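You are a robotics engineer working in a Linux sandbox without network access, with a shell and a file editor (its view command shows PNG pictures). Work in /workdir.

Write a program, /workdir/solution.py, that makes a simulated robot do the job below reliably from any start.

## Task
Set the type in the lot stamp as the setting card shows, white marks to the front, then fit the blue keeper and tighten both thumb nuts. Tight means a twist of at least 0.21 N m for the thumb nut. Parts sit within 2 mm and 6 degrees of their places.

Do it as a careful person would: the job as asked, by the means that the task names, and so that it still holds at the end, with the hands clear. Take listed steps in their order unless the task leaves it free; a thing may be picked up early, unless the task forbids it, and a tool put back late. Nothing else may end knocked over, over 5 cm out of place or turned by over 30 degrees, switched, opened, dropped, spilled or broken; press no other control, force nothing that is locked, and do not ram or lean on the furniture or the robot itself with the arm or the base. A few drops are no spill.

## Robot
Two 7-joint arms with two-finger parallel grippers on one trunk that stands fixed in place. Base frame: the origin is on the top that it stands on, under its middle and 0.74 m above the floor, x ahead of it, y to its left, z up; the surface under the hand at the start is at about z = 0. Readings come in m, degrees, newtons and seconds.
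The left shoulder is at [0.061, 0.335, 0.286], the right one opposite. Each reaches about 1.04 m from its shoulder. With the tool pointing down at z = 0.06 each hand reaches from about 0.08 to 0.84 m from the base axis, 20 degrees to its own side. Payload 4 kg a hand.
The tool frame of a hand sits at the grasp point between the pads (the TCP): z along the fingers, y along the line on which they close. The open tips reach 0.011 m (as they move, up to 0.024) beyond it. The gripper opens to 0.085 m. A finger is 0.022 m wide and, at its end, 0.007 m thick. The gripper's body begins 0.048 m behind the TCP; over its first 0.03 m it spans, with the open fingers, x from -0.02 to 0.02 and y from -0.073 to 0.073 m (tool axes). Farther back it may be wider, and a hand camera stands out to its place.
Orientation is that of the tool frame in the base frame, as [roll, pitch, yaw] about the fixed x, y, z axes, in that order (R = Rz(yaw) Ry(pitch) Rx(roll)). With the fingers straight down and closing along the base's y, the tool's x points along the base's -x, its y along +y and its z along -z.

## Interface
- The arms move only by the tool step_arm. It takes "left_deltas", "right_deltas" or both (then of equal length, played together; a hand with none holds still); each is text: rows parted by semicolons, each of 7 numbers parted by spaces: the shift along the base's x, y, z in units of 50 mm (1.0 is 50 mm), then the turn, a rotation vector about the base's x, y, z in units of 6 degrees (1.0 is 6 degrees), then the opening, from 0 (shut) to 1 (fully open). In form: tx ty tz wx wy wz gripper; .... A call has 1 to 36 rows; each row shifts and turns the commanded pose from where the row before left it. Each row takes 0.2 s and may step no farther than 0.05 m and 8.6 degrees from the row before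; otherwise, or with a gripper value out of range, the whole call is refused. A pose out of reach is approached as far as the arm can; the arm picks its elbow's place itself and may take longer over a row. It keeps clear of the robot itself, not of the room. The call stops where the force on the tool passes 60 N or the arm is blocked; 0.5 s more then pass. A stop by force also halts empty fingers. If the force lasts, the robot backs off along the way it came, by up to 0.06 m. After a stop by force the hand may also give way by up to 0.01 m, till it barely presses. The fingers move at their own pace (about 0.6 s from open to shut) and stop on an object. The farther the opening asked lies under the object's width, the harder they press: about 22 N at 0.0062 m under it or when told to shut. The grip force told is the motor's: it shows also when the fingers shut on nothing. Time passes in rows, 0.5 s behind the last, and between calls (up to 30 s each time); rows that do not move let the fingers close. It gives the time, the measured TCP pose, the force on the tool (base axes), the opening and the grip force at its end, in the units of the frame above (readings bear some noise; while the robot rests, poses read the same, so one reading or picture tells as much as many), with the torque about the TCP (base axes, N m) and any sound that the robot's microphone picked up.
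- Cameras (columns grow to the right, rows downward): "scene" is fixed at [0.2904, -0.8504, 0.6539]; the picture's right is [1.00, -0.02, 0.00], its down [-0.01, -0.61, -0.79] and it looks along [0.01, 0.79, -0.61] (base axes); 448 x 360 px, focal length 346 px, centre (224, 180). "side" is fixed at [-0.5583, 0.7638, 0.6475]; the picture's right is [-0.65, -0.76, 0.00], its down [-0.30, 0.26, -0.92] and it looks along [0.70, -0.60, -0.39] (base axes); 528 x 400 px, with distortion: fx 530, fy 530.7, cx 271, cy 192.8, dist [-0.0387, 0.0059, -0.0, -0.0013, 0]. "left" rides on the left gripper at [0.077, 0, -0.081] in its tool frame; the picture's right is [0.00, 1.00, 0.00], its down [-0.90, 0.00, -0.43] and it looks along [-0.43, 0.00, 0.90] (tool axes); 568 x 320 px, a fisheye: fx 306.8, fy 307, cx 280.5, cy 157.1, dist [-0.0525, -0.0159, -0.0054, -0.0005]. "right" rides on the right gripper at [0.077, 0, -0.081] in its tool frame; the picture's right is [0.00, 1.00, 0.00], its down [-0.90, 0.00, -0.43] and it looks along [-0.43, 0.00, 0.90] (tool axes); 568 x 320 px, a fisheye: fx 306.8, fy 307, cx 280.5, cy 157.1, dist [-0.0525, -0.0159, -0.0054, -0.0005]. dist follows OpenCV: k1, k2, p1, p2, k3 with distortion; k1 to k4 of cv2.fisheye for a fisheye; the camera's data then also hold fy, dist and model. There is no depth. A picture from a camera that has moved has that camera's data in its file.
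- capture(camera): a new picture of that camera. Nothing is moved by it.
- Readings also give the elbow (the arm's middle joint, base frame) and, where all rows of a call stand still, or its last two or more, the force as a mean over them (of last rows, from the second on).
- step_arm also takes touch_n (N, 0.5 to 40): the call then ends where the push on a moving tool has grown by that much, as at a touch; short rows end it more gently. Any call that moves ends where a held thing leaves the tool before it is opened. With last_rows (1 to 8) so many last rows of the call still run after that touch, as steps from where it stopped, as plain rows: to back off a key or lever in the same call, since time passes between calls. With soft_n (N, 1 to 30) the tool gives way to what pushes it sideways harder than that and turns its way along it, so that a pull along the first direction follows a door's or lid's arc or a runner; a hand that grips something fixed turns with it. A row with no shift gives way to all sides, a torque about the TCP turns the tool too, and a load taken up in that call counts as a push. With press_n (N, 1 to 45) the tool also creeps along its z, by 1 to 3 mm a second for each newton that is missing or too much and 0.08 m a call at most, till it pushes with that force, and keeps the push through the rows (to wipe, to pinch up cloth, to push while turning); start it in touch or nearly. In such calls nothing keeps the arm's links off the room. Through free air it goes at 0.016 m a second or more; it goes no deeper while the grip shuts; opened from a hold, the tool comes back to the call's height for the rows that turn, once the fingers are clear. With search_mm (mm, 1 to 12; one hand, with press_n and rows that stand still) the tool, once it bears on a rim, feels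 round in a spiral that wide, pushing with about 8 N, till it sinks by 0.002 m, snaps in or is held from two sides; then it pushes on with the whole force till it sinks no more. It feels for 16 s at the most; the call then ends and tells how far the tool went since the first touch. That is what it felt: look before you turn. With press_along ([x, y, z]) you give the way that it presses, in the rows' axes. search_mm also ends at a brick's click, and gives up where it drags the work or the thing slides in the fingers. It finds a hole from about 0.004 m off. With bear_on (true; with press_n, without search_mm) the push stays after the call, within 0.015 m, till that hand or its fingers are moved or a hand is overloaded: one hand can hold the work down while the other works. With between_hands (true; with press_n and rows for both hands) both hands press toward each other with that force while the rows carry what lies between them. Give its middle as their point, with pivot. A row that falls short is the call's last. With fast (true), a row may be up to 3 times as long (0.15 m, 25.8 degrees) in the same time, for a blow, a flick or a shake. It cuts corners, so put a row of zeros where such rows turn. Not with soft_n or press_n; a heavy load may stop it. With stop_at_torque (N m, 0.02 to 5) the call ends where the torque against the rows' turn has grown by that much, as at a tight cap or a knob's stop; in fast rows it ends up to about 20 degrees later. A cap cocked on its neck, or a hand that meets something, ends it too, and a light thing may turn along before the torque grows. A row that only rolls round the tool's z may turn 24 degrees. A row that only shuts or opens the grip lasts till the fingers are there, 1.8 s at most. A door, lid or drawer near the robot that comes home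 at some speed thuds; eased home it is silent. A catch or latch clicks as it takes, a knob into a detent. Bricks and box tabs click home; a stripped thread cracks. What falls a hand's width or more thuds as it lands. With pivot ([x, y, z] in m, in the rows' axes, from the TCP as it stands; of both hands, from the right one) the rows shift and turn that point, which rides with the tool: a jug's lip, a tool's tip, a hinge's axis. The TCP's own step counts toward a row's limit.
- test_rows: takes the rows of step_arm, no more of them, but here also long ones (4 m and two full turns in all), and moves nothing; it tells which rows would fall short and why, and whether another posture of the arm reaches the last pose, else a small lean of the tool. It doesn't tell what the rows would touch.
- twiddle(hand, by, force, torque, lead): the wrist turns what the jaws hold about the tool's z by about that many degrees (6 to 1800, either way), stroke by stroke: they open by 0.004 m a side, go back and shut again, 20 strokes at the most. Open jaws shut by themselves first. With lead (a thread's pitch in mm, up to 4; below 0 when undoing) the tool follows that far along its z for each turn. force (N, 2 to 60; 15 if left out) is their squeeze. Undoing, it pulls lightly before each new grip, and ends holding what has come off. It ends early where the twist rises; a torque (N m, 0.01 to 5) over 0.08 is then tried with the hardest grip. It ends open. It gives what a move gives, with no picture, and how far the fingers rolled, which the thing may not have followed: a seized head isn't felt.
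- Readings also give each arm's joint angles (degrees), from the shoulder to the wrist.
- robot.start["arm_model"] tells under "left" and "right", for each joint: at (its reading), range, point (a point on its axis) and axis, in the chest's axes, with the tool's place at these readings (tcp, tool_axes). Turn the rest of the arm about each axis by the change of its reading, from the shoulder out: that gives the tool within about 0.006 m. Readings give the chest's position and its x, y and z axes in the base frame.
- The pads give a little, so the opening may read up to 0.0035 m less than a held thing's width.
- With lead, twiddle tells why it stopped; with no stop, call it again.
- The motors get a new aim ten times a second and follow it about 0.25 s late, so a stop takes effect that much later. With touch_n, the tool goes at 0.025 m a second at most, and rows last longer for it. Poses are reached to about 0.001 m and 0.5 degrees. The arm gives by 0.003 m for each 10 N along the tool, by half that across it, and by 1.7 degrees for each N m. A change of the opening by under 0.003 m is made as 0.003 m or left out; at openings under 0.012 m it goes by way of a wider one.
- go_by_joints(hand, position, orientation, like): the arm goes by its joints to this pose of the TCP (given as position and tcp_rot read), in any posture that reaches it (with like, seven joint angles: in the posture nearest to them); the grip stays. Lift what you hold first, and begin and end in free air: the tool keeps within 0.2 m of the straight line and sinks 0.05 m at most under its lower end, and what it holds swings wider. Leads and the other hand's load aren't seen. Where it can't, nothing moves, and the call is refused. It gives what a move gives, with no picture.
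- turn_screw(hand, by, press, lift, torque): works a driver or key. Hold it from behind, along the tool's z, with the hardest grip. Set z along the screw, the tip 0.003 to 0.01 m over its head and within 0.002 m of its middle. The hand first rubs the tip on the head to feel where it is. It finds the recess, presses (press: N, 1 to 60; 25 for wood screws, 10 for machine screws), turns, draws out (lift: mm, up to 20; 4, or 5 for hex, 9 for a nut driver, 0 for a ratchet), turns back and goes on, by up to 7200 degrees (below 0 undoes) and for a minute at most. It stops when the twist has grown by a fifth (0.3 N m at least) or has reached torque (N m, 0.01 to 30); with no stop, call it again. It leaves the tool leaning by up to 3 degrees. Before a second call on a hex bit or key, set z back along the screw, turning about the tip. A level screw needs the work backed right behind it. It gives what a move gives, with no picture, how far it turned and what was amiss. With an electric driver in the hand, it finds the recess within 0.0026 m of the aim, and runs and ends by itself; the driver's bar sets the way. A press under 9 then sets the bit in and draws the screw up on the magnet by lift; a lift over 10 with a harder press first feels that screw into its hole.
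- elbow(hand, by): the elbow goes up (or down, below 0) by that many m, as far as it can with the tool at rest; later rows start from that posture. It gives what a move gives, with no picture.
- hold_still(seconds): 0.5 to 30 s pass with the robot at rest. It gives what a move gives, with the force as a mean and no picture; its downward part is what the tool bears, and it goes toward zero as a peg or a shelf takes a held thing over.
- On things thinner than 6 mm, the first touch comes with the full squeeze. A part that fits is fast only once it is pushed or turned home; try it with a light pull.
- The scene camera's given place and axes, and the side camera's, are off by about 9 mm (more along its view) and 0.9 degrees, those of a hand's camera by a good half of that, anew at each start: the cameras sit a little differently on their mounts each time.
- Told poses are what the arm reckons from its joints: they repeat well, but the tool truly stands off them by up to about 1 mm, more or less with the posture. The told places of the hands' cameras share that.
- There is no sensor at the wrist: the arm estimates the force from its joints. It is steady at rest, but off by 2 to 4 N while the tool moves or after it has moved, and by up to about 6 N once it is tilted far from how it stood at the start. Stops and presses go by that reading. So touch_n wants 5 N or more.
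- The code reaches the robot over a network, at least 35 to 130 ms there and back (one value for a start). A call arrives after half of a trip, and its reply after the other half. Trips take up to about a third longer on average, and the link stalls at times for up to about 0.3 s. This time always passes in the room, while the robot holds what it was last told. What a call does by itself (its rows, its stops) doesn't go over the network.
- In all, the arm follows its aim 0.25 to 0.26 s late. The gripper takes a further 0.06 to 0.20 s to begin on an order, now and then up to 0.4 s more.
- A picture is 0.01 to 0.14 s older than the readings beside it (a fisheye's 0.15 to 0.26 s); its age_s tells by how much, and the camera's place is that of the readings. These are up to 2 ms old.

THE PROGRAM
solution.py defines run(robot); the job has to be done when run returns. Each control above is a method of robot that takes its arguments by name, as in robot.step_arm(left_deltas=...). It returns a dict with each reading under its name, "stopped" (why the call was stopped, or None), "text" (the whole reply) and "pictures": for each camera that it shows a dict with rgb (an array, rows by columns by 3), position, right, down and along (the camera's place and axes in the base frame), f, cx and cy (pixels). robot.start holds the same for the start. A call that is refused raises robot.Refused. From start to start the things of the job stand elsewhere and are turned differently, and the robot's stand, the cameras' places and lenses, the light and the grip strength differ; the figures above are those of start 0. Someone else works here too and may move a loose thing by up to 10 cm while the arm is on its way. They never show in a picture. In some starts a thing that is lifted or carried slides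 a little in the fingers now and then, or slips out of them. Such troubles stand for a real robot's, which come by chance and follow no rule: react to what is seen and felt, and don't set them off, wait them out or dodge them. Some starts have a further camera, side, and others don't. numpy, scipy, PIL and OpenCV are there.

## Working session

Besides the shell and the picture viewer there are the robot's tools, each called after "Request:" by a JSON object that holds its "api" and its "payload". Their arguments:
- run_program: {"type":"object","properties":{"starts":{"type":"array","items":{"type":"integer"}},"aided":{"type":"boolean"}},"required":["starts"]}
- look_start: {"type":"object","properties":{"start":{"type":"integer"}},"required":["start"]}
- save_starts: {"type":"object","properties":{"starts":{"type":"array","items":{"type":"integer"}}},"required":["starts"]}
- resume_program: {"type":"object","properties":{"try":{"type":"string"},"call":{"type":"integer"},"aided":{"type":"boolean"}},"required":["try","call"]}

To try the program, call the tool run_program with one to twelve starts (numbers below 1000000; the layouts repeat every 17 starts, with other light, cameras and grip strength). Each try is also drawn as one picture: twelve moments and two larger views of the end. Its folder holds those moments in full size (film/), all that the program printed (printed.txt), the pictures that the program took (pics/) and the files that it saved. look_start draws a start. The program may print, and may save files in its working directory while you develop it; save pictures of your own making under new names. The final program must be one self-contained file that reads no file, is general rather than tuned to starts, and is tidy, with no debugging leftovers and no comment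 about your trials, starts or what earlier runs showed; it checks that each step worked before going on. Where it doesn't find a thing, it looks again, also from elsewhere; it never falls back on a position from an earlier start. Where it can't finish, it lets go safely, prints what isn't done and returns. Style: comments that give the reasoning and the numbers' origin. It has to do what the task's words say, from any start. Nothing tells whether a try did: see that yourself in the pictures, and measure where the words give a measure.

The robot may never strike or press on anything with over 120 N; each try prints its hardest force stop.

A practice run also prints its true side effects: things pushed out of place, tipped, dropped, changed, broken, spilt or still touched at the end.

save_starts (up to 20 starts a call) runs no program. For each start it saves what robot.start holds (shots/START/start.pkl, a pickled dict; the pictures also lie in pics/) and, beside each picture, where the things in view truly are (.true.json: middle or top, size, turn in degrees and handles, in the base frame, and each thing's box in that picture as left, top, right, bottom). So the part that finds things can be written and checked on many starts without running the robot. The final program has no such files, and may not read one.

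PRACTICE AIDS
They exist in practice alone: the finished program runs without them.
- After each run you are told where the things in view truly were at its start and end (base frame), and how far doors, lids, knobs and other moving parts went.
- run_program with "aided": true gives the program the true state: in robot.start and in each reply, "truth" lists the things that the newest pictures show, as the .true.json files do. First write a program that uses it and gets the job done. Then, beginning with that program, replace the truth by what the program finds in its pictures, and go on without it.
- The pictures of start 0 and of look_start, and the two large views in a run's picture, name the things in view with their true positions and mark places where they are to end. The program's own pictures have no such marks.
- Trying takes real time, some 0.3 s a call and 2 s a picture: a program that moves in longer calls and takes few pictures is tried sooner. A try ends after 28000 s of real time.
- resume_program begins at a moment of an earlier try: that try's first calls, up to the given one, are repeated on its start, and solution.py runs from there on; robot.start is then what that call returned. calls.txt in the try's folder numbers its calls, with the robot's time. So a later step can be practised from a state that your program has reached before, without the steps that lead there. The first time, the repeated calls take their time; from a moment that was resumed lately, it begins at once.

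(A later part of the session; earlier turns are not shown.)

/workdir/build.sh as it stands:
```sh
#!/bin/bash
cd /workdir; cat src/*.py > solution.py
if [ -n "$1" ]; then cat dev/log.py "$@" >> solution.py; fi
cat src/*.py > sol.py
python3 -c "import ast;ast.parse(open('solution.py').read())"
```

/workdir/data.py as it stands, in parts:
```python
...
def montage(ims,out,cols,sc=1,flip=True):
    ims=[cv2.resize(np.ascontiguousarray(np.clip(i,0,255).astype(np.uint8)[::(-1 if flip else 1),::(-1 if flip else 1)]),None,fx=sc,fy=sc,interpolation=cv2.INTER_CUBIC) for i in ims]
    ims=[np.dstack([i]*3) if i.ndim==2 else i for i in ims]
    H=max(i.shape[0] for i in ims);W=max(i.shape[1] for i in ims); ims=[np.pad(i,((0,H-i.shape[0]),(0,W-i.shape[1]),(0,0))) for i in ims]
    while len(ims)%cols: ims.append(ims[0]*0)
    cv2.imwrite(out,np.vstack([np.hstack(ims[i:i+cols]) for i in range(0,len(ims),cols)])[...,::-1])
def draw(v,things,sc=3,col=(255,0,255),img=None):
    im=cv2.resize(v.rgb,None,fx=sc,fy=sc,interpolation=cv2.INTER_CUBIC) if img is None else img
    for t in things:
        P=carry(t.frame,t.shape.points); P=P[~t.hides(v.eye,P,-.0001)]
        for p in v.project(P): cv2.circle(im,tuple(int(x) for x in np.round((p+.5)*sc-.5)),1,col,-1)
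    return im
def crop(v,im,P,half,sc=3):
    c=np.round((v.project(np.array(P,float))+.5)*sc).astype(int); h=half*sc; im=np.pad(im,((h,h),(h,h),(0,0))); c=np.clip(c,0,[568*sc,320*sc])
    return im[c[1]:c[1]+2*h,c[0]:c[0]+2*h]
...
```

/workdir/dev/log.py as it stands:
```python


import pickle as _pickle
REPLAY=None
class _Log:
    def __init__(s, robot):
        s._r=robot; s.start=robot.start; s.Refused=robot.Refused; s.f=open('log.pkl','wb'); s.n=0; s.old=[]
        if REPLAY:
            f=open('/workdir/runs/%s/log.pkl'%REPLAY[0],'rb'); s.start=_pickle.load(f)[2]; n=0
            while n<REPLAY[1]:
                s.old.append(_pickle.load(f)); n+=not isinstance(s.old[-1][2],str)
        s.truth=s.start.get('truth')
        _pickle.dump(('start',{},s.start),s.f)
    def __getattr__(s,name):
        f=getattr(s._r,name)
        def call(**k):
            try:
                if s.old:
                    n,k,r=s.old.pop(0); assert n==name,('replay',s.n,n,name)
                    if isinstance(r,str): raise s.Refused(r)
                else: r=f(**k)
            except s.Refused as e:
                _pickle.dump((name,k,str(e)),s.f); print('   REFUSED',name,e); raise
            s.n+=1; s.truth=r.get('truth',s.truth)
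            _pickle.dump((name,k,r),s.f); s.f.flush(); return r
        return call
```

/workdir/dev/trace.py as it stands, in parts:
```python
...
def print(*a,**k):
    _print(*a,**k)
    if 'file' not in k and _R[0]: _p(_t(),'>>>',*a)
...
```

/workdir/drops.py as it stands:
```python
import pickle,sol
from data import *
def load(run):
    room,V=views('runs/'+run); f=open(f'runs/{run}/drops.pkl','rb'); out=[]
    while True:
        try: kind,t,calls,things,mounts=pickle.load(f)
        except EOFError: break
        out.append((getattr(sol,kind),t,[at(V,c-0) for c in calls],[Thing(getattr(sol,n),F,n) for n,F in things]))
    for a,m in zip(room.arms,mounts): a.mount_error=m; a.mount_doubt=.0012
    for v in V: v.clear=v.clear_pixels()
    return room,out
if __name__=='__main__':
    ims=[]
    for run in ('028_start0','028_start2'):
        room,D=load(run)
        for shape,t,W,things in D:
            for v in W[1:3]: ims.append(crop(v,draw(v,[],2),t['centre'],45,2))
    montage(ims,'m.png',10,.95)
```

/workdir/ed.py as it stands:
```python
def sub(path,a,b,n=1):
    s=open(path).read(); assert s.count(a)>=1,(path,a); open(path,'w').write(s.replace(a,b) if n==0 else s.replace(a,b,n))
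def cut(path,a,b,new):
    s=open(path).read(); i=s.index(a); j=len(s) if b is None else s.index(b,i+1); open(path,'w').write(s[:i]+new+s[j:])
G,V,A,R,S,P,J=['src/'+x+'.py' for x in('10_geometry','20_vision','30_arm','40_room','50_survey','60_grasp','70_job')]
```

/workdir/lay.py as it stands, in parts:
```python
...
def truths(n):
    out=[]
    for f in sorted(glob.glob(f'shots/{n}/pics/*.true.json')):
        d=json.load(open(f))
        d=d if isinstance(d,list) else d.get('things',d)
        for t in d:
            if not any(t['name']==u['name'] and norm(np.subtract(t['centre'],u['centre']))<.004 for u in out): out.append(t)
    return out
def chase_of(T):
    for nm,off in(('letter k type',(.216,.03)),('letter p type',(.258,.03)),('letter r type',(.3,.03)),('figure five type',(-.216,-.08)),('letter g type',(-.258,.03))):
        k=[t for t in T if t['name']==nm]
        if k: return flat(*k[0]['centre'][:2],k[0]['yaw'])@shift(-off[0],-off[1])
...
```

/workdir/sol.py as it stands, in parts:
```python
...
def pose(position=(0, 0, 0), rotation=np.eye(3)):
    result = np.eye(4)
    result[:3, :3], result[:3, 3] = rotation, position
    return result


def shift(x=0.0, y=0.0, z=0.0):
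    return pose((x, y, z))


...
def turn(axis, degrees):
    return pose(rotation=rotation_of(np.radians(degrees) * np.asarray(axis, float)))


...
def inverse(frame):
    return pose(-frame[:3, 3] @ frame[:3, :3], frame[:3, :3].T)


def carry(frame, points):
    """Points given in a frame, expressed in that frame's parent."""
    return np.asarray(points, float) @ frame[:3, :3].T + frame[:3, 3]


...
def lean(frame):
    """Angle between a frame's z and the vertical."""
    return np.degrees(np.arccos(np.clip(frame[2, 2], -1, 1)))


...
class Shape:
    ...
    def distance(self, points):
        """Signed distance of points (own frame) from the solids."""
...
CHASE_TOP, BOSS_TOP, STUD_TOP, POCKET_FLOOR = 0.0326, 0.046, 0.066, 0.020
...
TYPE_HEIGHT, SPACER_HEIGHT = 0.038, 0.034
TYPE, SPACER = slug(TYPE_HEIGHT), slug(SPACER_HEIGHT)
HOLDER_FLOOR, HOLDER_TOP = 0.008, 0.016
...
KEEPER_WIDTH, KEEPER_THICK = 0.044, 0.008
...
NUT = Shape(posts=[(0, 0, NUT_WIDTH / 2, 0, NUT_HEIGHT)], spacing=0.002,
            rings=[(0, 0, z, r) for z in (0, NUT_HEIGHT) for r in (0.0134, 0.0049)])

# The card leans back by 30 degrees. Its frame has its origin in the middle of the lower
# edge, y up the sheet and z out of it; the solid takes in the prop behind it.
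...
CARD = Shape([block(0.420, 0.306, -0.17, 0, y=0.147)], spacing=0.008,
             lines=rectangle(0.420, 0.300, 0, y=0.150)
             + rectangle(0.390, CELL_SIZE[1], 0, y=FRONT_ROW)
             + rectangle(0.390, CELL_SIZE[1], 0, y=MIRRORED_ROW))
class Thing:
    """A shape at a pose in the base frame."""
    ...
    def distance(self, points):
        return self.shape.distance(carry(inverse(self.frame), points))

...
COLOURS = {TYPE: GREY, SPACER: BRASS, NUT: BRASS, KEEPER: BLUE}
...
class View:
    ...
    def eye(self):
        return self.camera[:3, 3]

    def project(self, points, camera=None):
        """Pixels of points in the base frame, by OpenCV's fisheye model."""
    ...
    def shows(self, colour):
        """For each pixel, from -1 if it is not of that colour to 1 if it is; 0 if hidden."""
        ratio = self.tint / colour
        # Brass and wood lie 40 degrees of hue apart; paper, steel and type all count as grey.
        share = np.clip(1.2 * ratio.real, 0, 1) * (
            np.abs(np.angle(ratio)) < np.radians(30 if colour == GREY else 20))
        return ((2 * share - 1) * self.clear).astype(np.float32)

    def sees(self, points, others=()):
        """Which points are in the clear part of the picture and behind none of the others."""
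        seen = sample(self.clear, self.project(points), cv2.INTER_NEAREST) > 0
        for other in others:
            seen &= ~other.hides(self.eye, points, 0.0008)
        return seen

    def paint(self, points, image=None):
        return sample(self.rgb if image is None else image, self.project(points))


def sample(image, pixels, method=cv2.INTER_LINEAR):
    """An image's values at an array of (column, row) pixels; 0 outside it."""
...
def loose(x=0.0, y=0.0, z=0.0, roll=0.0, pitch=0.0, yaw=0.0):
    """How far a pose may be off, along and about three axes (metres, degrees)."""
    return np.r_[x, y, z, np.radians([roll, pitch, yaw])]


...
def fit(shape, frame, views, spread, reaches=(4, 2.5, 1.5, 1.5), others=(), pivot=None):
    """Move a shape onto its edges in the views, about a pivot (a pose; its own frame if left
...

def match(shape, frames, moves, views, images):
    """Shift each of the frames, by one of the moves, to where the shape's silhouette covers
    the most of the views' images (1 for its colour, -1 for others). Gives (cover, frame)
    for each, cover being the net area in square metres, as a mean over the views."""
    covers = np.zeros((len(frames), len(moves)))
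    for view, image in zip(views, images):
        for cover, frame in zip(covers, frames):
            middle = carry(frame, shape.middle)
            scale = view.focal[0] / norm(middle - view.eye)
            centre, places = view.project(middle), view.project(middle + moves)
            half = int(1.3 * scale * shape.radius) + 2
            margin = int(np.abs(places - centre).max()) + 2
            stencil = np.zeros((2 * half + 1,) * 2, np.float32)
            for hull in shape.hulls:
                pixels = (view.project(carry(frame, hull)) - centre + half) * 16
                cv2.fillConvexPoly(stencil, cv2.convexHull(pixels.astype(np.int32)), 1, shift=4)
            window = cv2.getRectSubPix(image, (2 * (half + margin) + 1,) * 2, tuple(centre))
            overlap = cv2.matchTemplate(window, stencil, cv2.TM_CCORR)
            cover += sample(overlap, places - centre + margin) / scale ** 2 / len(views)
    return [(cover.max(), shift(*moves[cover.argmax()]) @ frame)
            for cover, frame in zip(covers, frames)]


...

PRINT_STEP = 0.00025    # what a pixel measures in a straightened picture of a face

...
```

View /workdir/m.png

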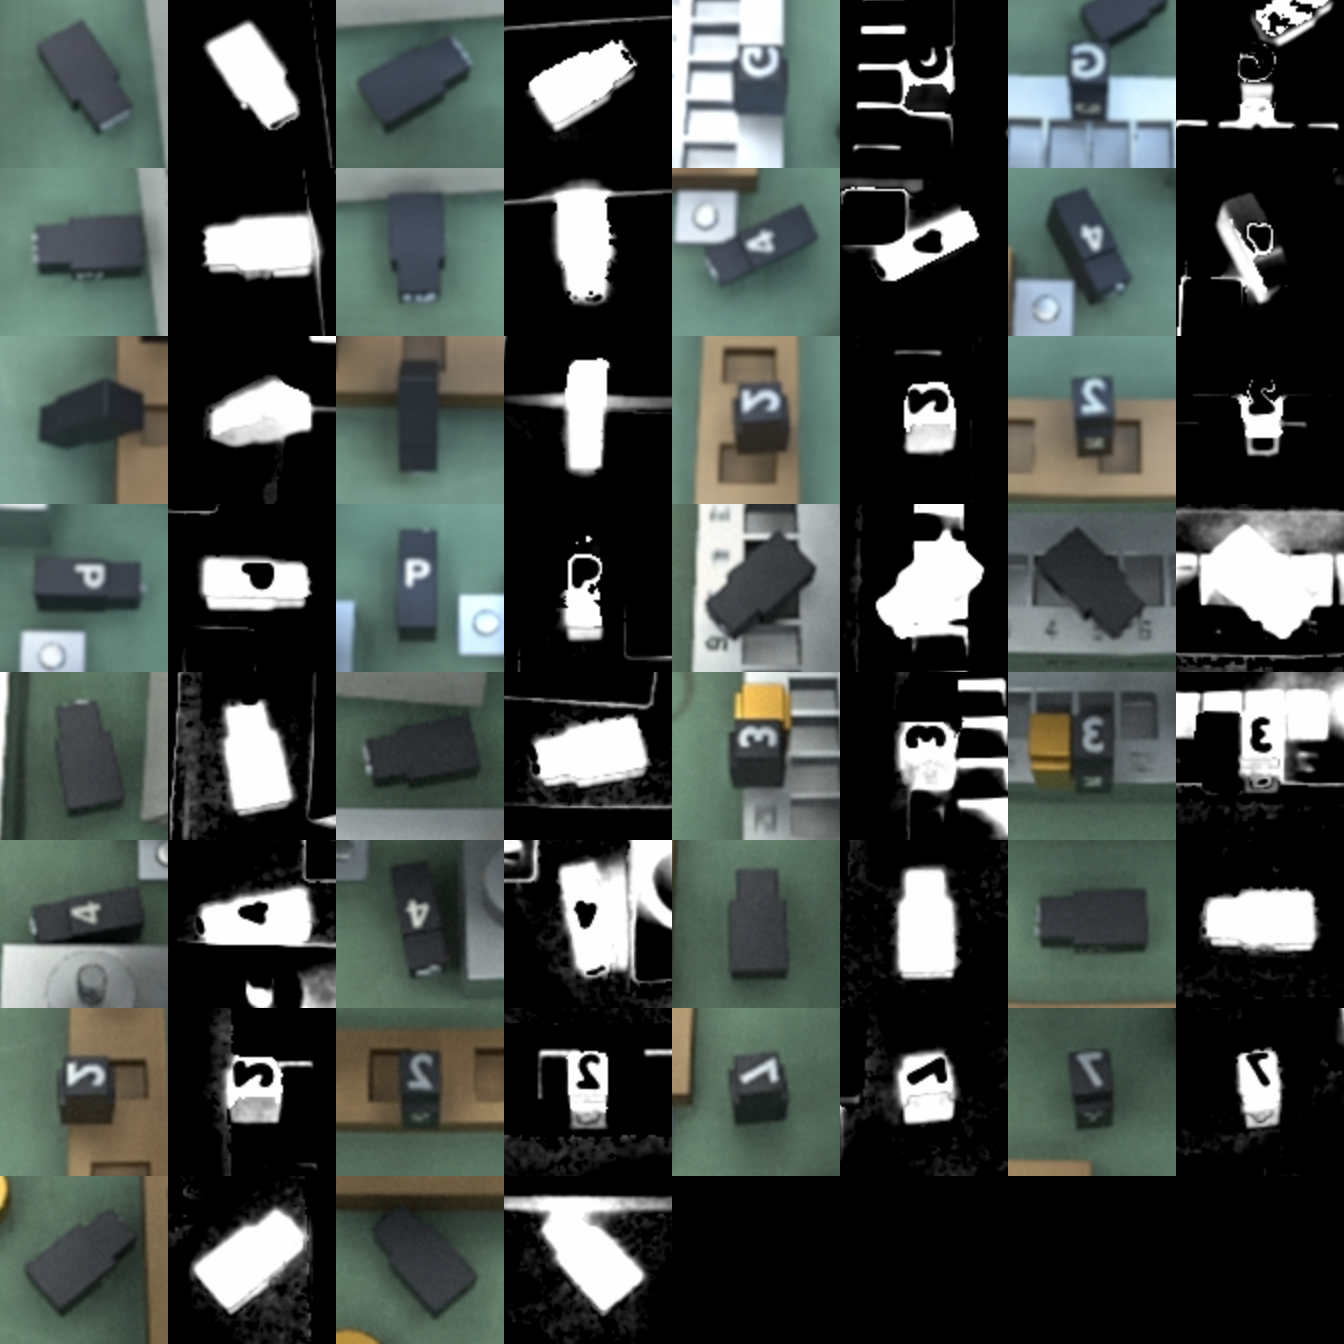

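```bash
cd /workdir && cp -r src src_bak1 && cat > e.py <<'E'
from ed import *
cut(V,'def match(shape, frames','PRINT_STEP = ','''def appearance(view, shape, known):
    """For each pixel, from 0 to 1, how much it looks like a part of this shape that is none of
    the known ones."""
    image = np.maximum(view.shows(COLOURS[shape]), 0)
    if shape is TYPE:
        # Steel is as grey, but type is always darker than what it lies on, once its white
        # signs are taken out: they are up to 3 mm or 5 px wide.
        dark = -cv2.morphologyEx(view.light, cv2.MORPH_OPEN, np.ones((5, 5)))
        image = np.clip(0.6 * dark + 0.4 * np.maximum(image, dark - 0.5), 0, 1) * view.clear
    for thing in known:
        if COLOURS.get(thing.shape) == COLOURS[shape]:
            outline = cv2.convexHull(view.project(carry(thing.frame, thing.shape.corners))
                                     .round().astype(np.int32))
            cv2.fillConvexPoly(image, outline, 0)
            cv2.polylines(image, [outline], True, 0, 2)
    return image


def blobs(views, images, points, others):
    """At each point, how clearly the images show a patch of a small part's size there."""
    total, count = 0, 0.5
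    for view, image in zip(views, images):
        scale = view.focal[0] / view.eye[2]
        fine, coarse = (cv2.GaussianBlur(image, (0, 0), size * scale) for size in (0.005, 0.014))
        seen = view.sees(points, others)
        total, count = total + seen * view.paint(points, fine - coarse), count + seen
    return total / count


def lattice(middle, reach, step, levels):
    steps = np.arange(-reach, reach + step / 2, step)
    return np.stack(np.meshgrid(middle[0] + steps, middle[1] + steps, levels), -1).reshape(-1, 3)


def match(shape, frame, moves, views, images):
    """For the shape at frame shifted by each of the moves, by how much the images are
    stronger within its silhouette than just outside, times its area in square metres."""
    cover = 0
    middle = carry(frame, shape.middle)
    for view, image in zip(views, images):
        scale = view.focal[0] / norm(middle - view.eye)
        centre, places = view.project(middle), view.project(middle + moves)
        half = int(1.3 * scale * shape.radius) + 7
        margin = int(np.abs(places - centre).max()) + 2
        stencil = np.zeros((2 * half + 1,) * 2, np.float32)
        for hull in shape.hulls:
            pixels = (view.project(carry(frame, hull)) - centre + half) * 16
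            cv2.fillConvexPoly(stencil, cv2.convexHull(pixels.astype(np.int32)), 1, shift=4)
        ring = cv2.dilate(stencil, np.ones((9, 9))) - stencil
        stencil -= ring * stencil.sum() / ring.sum()
        window = cv2.getRectSubPix(image, (2 * (half + margin) + 1,) * 2, tuple(centre))
        overlap = cv2.matchTemplate(window, stencil, cv2.TM_CCORR)
        cover = cover + sample(overlap, places - centre + margin) / scale ** 2 / len(views)
    return cover


def stances(shape):
    """The turns in which a small part may come to rest, and whether it then needs a prop."""
    if shape is NUT:
        attitudes = [(0, X, 0), *itertools.product((20, 40, 65, 90), [X], range(0, 360, 30))]
    else:
        attitudes = [*itertools.product((0, 180), [X], range(0, 180, 15)), *itertools.product(
            (15, 35, 55, 72, 90, 108, 130, 155), (X, Y), range(0, 360, 15))]
    return [(turn(Z, yaw) @ turn(axis, tilt), tilt % 90 > 0) for tilt, axis, yaw in attitudes]


def recognise(shapes, point, views, known):
    """The part near a point that best explains the views; how clearly it stands out in them
    (0 to 1); and the support of its outline."""
    images = [appearance(view, shapes[0], known) for view in views]
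    points = lattice(point, 0.024, 0.003, np.arange(0.006, 0.08, 0.003))
    point = points[blobs(views, images, points, ()).argmax()]
    trials = {False: [], True: []}
    for shape in shapes:
        for attitude, propped in stances(shape):
            frame = pose(point) @ attitude @ shift(*-shape.middle)
            bottom = carry(frame, shape.corners)[:, 2].min()
            # Unpropped, it lies on one of the level tops there are.
            heights = np.arange(-0.012, 0.013, 0.002) if propped else LEVELS - bottom
            heights = heights[(np.abs(heights) < 0.02) & (heights > -bottom - 0.002)]
            if len(heights):
                moves = lattice((0, 0), 0.010, 0.001, heights)
                cover = match(shape, frame, moves, views, images)
                trials[propped].append((cover.max(), Thing(shape, pose(moves[cover.argmax()]) @ frame)))
    results = []
    for propped, found in trials.items():
        spread = loose(0.004, 0.004, 0.003, 10, 10, 10) if propped else loose(0.004, 0.004, yaw=10)
        for _, thing in sorted(found, key=lambda trial: -trial[0])[:12]:
            thing.frame, support = fit(thing.shape, thing.frame, views, spread, others=known,
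                                       pivot=pose(thing.middle))
            # These parts show about 5 square centimetres.
            cover = match(thing.shape, thing.frame, np.zeros((1, 3)), views, images)[0] / 5e-4
            results.append((thing, cover, support, propped))
    most = max(result[1] for result in results)
    # A propped pose has more freedom to fit by chance, so it must do clearly better.
    return max(results, key=lambda r: r[1] / max(most, 0.1) + r[2] - 0.12 * r[3])[:3]


''')
sub(G,'''# The card leans back''','''# The heights at which a part can rest flat: bench, holder, chase and the tops of set type.
LEVELS = np.array([0, HOLDER_FLOOR, HOLDER_TOP, POCKET_FLOOR, CHASE_TOP, BOSS_TOP,
                   BOSS_TOP + KEEPER_THICK, POCKET_FLOOR + TYPE_HEIGHT + 0.001])

# The card leans back''')
E
python3 e.py; ./build.sh dev/trace.py; cat > t11.py <<'E'
from drops import *
import time,sys
ims=[]; N=int(sys.argv[1])
for run in ('028_start0','028_start2'):
    room,D=load(run); C=lay.chase_of(lay.truths(int(run[-1]))); old=[]
    for shape,t,W,things in D:
        shape=TYPE if 'type' in t['name'] else SPACER
        P=np.array(t['centre']); known=[k for k in things+old if k.distance(P)<.15]; t0=time.time()
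        # far detection
        v=W[0]; im=appearance(v,shape,things+old); pts=lattice(P,.2,.004,np.array([.01,.025,.042])); B=blobs([v],[im],pts,[k for k in things if k.shape is CARD]+[room.trunk]); peaks=[]
        for i in range(6):
            j=B.argmax(); peaks.append('%.2f%s'%(B[j],'*' if norm(pts[j,:2]-P[:2])<.025 else '')); B[norm(pts[:,:2]-pts[j,:2],axis=1)<.03]=0
        th,cov,sup=recognise((shape,),P+(.008,-.008,0),W[1:1+N],known); old.append(th)
        print(t['name'][-10:],(carry(inverse(C),P)*1000).round(),t['tilt'],'|',((th.middle-P)*1000).round(1),round(lean(th.frame)),'cov %.2f sup %.2f'%(cov,sup),'%.1fs'%(time.time()-t0),' '.join(peaks))
        for v in W[1:3]: ims.append(crop(v,draw(v,[th],2),P,42,2))
montage(ims,'m.png',8,1)
E
python3 t11.py 3
```

```text
ter r type [33. 71.  7.] 90 | [0.7 1.8 0. ] 90 cov 0.90 sup 0.84 1.6s 0.22* 0.13 0.12* 0.10 0.09 0.09
ter g type [17. 19. 52.] 0 | [ -7.2   2.2 -12.4] 90 cov 0.42 sup 0.41 2.1s 0.13 0.12 0.12* 0.11 0.10 0.08
ass spacer [85.  8. 40.] 90 | [ 1.2  0.7 -0.4] 90 cov 1.22 sup 0.89 2.1s 0.37* 0.00 0.00 0.00 0.00 0.00
three type [106.  82.   7.] 90 | [2.4 1.2 0. ] 90 cov 0.88 sup 0.86 1.6s 0.23* 0.09 0.09 0.08 0.06 0.06
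 four type [-170.  -59.   11.] 90 | [ 1.2  1.7 -0.1] 93 cov 0.75 sup 0.80 1.7s 0.22* 0.11 0.10 0.10 0.09 0.09
 five type [-302. -111.   18.] 135 | [ 1.1  0.8 -0.6] 134 cov 0.88 sup 0.62 2.0s 0.30* 0.11 0.11 0.10 0.08 0.08
e two type [331.  35.  35.] 0 | [  0.6  -3.1 -12. ] 90 cov 0.60 sup 0.32 2.0s 0.18* 0.10 0.08 0.07 0.06 0.06
ass spacer [558.  -8.   7.] 90 | [ 1.2 -0.7  0. ] 90 cov 1.36 sup 0.75 1.8s 0.00 0.00 0.00 0.00 0.00 0.00
ter p type [160.  43.  10.] 90 | [1.1 0.7 0. ] 90 cov 0.73 sup 0.83 1.6s 0.20* 0.08 0.07 0.06 0.06 0.06
ter r type [-28.  -5.  40.] 90 | [ 1.1  0.1 -0.4] 90 cov 0.66 sup 0.76 2.0s 0.17* 0.13 0.11 0.10 0.09 0.08
ter g type [61. 54.  7.] 90 | [ 0.4 -0.9  0. ] 90 cov 0.86 sup 0.92 1.5s 0.22* 0.11 0.09 0.08 0.07 0.07
ass spacer [ 61. -21.  50.] 0 | [ 0.7  0.5 -0.4] 180 cov 0.65 sup 0.74 2.2s 0.39* 0.00 0.00 0.00 0.00 0.00
three type [ 75. -23.  52.] 0 | [10.3 -0.5 12. ] 90 cov 0.44 sup 0.57 2.2s 0.16* 0.12 0.10 0.09 0.07 0.07
 four type [-155.   -2.   10.] 90 | [1.  0.4 0. ] 90 cov 0.56 sup 0.84 2.3s 0.24* 0.23 0.16 0.16 0.14 0.12
 five type [-330.  -29.    7.] 90 | [ 0.6 -0.3  0. ] 90 cov 0.98 sup 0.95 1.7s 0.22 0.21* 0.11 0.11 0.08 0.07
e two type [312.  17.  35.] 0 | [ 3.5  3.9 -8. ] 90 cov 0.59 sup 0.33 2.1s 0.20* 0.09 0.08 0.08 0.07 0.06
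ass spacer [-100. -118.    7.] 90 | [ 0.1 -0.1  0. ] 90 cov 1.39 sup 0.83 2.2s 0.38* 0.00 0.00 0.00 0.00 0.00
seven type [-197.  -35.   19.] 0 | [ 0.9  0.4 -4. ] 90 cov 0.57 sup 0.35 1.8s 0.29* 0.19 0.18 0.17 0.16 0.13
ter p type [232. -11.   7.] 90 | [-0.2 -0.2  0. ] 90 cov 0.80 sup 0.86 1.7s 0.20* 0.13 0.11 0.09 0.09 0.09
```

```bash
cd /workdir && cat > e.py <<'E'
from ed import *
sub(V,'''    stronger within its silhouette than just outside, times its area in square metres."""''','''    stronger within its silhouette than just outside, times the root of its area (in metres):
    a silhouette that is too large then does as badly as one that is too small."""''')
sub(V,'''        stencil -= ring * stencil.sum() / ring.sum()
''','''        stencil = (stencil / stencil.sum() - ring / ring.sum()) * np.sqrt(stencil.sum())
''')
sub(V,"places - centre + margin) / scale ** 2 / len(views)","places - centre + margin) / scale / len(views)")
sub(V,'''            # These parts show about 5 square centimetres.
            cover = match(thing.shape, thing.frame, np.zeros((1, 3)), views, images)[0] / 5e-4''','''            # These parts show about as much as a square of 25 mm.
            cover = match(thing.shape, thing.frame, np.zeros((1, 3)), views, images)[0] / 0.025''')
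sub(V,"key=lambda r: r[1] / max(most, 0.1) + r[2] - 0.12 * r[3]","key=lambda r: 2 * r[1] / max(most, 0.1) + r[2] - 0.12 * r[3]")
E
python3 e.py; ./build.sh dev/trace.py; python3 t11.py 3 | cut -c1-100;  python3 t11.py 2 | cut -c1-100
```

```text
ter r type [33. 71.  7.] 90 | [0.7 1.8 0. ] 90 cov 0.61 sup 0.84 1.8s 0.22* 0.13 0.12* 0.10 0.09 0.0
ter g type [17. 19. 52.] 0 | [  1.4   0.5 -13. ] 180 cov 0.33 sup 0.75 2.3s 0.13 0.12 0.12* 0.11 0.1
ass spacer [85.  8. 40.] 90 | [ 1.2  0.7 -0.4] 90 cov 0.86 sup 0.89 2.4s 0.37* 0.00 0.00 0.00 0.00 0
three type [106.  82.   7.] 90 | [2.4 1.2 0. ] 90 cov 0.60 sup 0.86 1.8s 0.23* 0.09 0.09 0.08 0.06 0
 four type [-170.  -59.   11.] 90 | [ 1.2  1.7 -0.1] 93 cov 0.53 sup 0.80 1.8s 0.22* 0.11 0.10 0.09 
 five type [-302. -111.   18.] 135 | [ 1.1  0.8 -0.6] 134 cov 0.64 sup 0.62 2.2s 0.30* 0.11 0.11 0.1
e two type [331.  35.  35.] 0 | [ 1.7 -0.3  0. ] 0 cov 0.45 sup 0.79 2.2s 0.18* 0.10 0.08 0.07 0.06 
ass spacer [558.  -8.   7.] 90 | [ 1.2 -0.7  0. ] 90 cov 0.95 sup 0.75 2.0s 0.00 0.00 0.00 0.00 0.00
ter p type [160.  43.  10.] 90 | [1.1 0.7 0. ] 90 cov 0.53 sup 0.83 1.7s 0.20* 0.08 0.07 0.06 0.06 0
ter r type [-28.  -5.  40.] 90 | [ 1.1  0.1 -0.4] 90 cov 0.45 sup 0.76 2.3s 0.17* 0.13 0.11 0.10 0.0
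ter g type [61. 54.  7.] 90 | [ 0.4 -0.9  0. ] 90 cov 0.59 sup 0.92 1.7s 0.22* 0.11 0.09 0.08 0.07 0
ass spacer [ 61. -21.  50.] 0 | [ 0.7  0.5 -0.4] 0 cov 0.59 sup 0.94 2.3s 0.39* 0.00 0.00 0.00 0.00 
three type [ 75. -23.  52.] 0 | [ 0.8 -0.2 -0.4] 0 cov 0.31 sup 0.81 2.2s 0.16* 0.12 0.10 0.09 0.07 
 four type [-155.   -2.   10.] 90 | [1.  0.4 0. ] 90 cov 0.41 sup 0.84 2.2s 0.24* 0.23 0.16 0.16 0.1
 five type [-330.  -29.    7.] 90 | [ 0.6 -0.3  0. ] 90 cov 0.67 sup 0.95 1.6s 0.22 0.21* 0.11 0.11 
e two type [312.  17.  35.] 0 | [ 0.8 -0.3  0. ] 0 cov 0.43 sup 0.83 1.9s 0.20* 0.09 0.08 0.08 0.07 
ass spacer [-100. -118.    7.] 90 | [ 0.1 -0.1  0. ] 90 cov 0.98 sup 0.83 2.0s 0.38* 0.00 0.00 0.00 
seven type [-197.  -35.   19.] 0 | [1.  0.4 0. ] 0 cov 0.49 sup 0.89 1.7s 0.29* 0.19 0.18 0.17 0.16 
ter p type [232. -11.   7.] 90 | [-0.2 -0.2  0. ] 90 cov 0.54 sup 0.86 1.5s 0.20* 0.11 0.09 0.09 0.0
ter r type [33. 71.  7.] 90 | [0.8 1.9 0. ] 90 cov 0.61 sup 0.89 1.1s 0.22* 0.13 0.12* 0.10 0.09 0.0
ter g type [17. 19. 52.] 0 | [  1.5   1.8 -17. ] 180 cov 0.31 sup 0.74 1.4s 0.13 0.12 0.12* 0.11 0.1
ass spacer [85.  8. 40.] 90 | [ 1.2  0.6 -0.4] 90 cov 0.86 sup 0.98 1.4s 0.37* 0.00 0.00 0.00 0.00 0
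three type [106.  82.   7.] 90 | [2.4 1.2 0. ] 90 cov 0.58 sup 0.89 1.1s 0.23* 0.09 0.09 0.08 0.06 0
 four type [-170.  -59.   11.] 90 | [ 2.4  2.7 -4. ] 90 cov 0.49 sup 0.44 1.2s 0.22* 0.11 0.10 0.09 
 five type [-302. -111.   18.] 135 | [ 1.6  1.1 -0.3] 134 cov 0.62 sup 0.68 1.5s 0.30* 0.11 0.11 0.1
e two type [331.  35.  35.] 0 | [ 2.  -0.3  0. ] 0 cov 0.42 sup 0.78 1.5s 0.18* 0.10 0.08 0.07 0.06 
ass spacer [558.  -8.   7.] 90 | [ 1.5 -0.9  0. ] 90 cov 0.95 sup 0.78 1.3s 0.00 0.00 0.00 0.00 0.00
ter p type [160.  43.  10.] 90 | [1.2 0.7 0. ] 90 cov 0.51 sup 0.84 1.1s 0.20* 0.08 0.07 0.06 0.06 0
ter r type [-28.  -5.  40.] 90 | [ 0.8 -0.  -0.4] 90 cov 0.44 sup 0.78 1.5s 0.17* 0.13 0.11 0.10 0.0
ter g type [61. 54.  7.] 90 | [ 0.3 -0.9  0. ] 90 cov 0.61 sup 0.93 1.1s 0.22* 0.11 0.09 0.08 0.07 0
ass spacer [ 61. -21.  50.] 0 | [ 0.6  0.5 -0.4] 0 cov 0.56 sup 0.94 1.6s 0.39* 0.00 0.00 0.00 0.00 
three type [ 75. -23.  52.] 0 | [ 0.6 -0.3 -0.4] 0 cov 0.35 sup 0.74 1.5s 0.16* 0.12 0.10 0.09 0.07 
 four type [-155.   -2.   10.] 90 | [0.8 0.4 0. ] 90 cov 0.43 sup 0.86 1.6s 0.24* 0.23 0.16 0.16 0.1
 five type [-330.  -29.    7.] 90 | [ 0.6 -0.3  0. ] 90 cov 0.68 sup 0.97 1.2s 0.22 0.21* 0.11 0.11 
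e two type [312.  17.  35.] 0 | [ 0.6 -0.1  0. ] 0 cov 0.42 sup 0.82 1.3s 0.20* 0.09 0.08 0.08 0.07 
ass spacer [-100. -118.    7.] 90 | [ 0.1 -0.   0. ] 90 cov 0.98 sup 0.84 1.5s 0.38* 0.00 0.00 0.00 
seven type [-197.  -35.   19.] 0 | [ 0.9  0.4 -0. ] 0 cov 0.48 sup 0.90 1.2s 0.29* 0.19 0.18 0.17 0.
ter p type [232. -11.   7.] 90 | [-0.2 -0.2  0. ] 90 cov 0.52 sup 0.84 1.4s 0.20* 0.11 0.09 0.09 0.0
```

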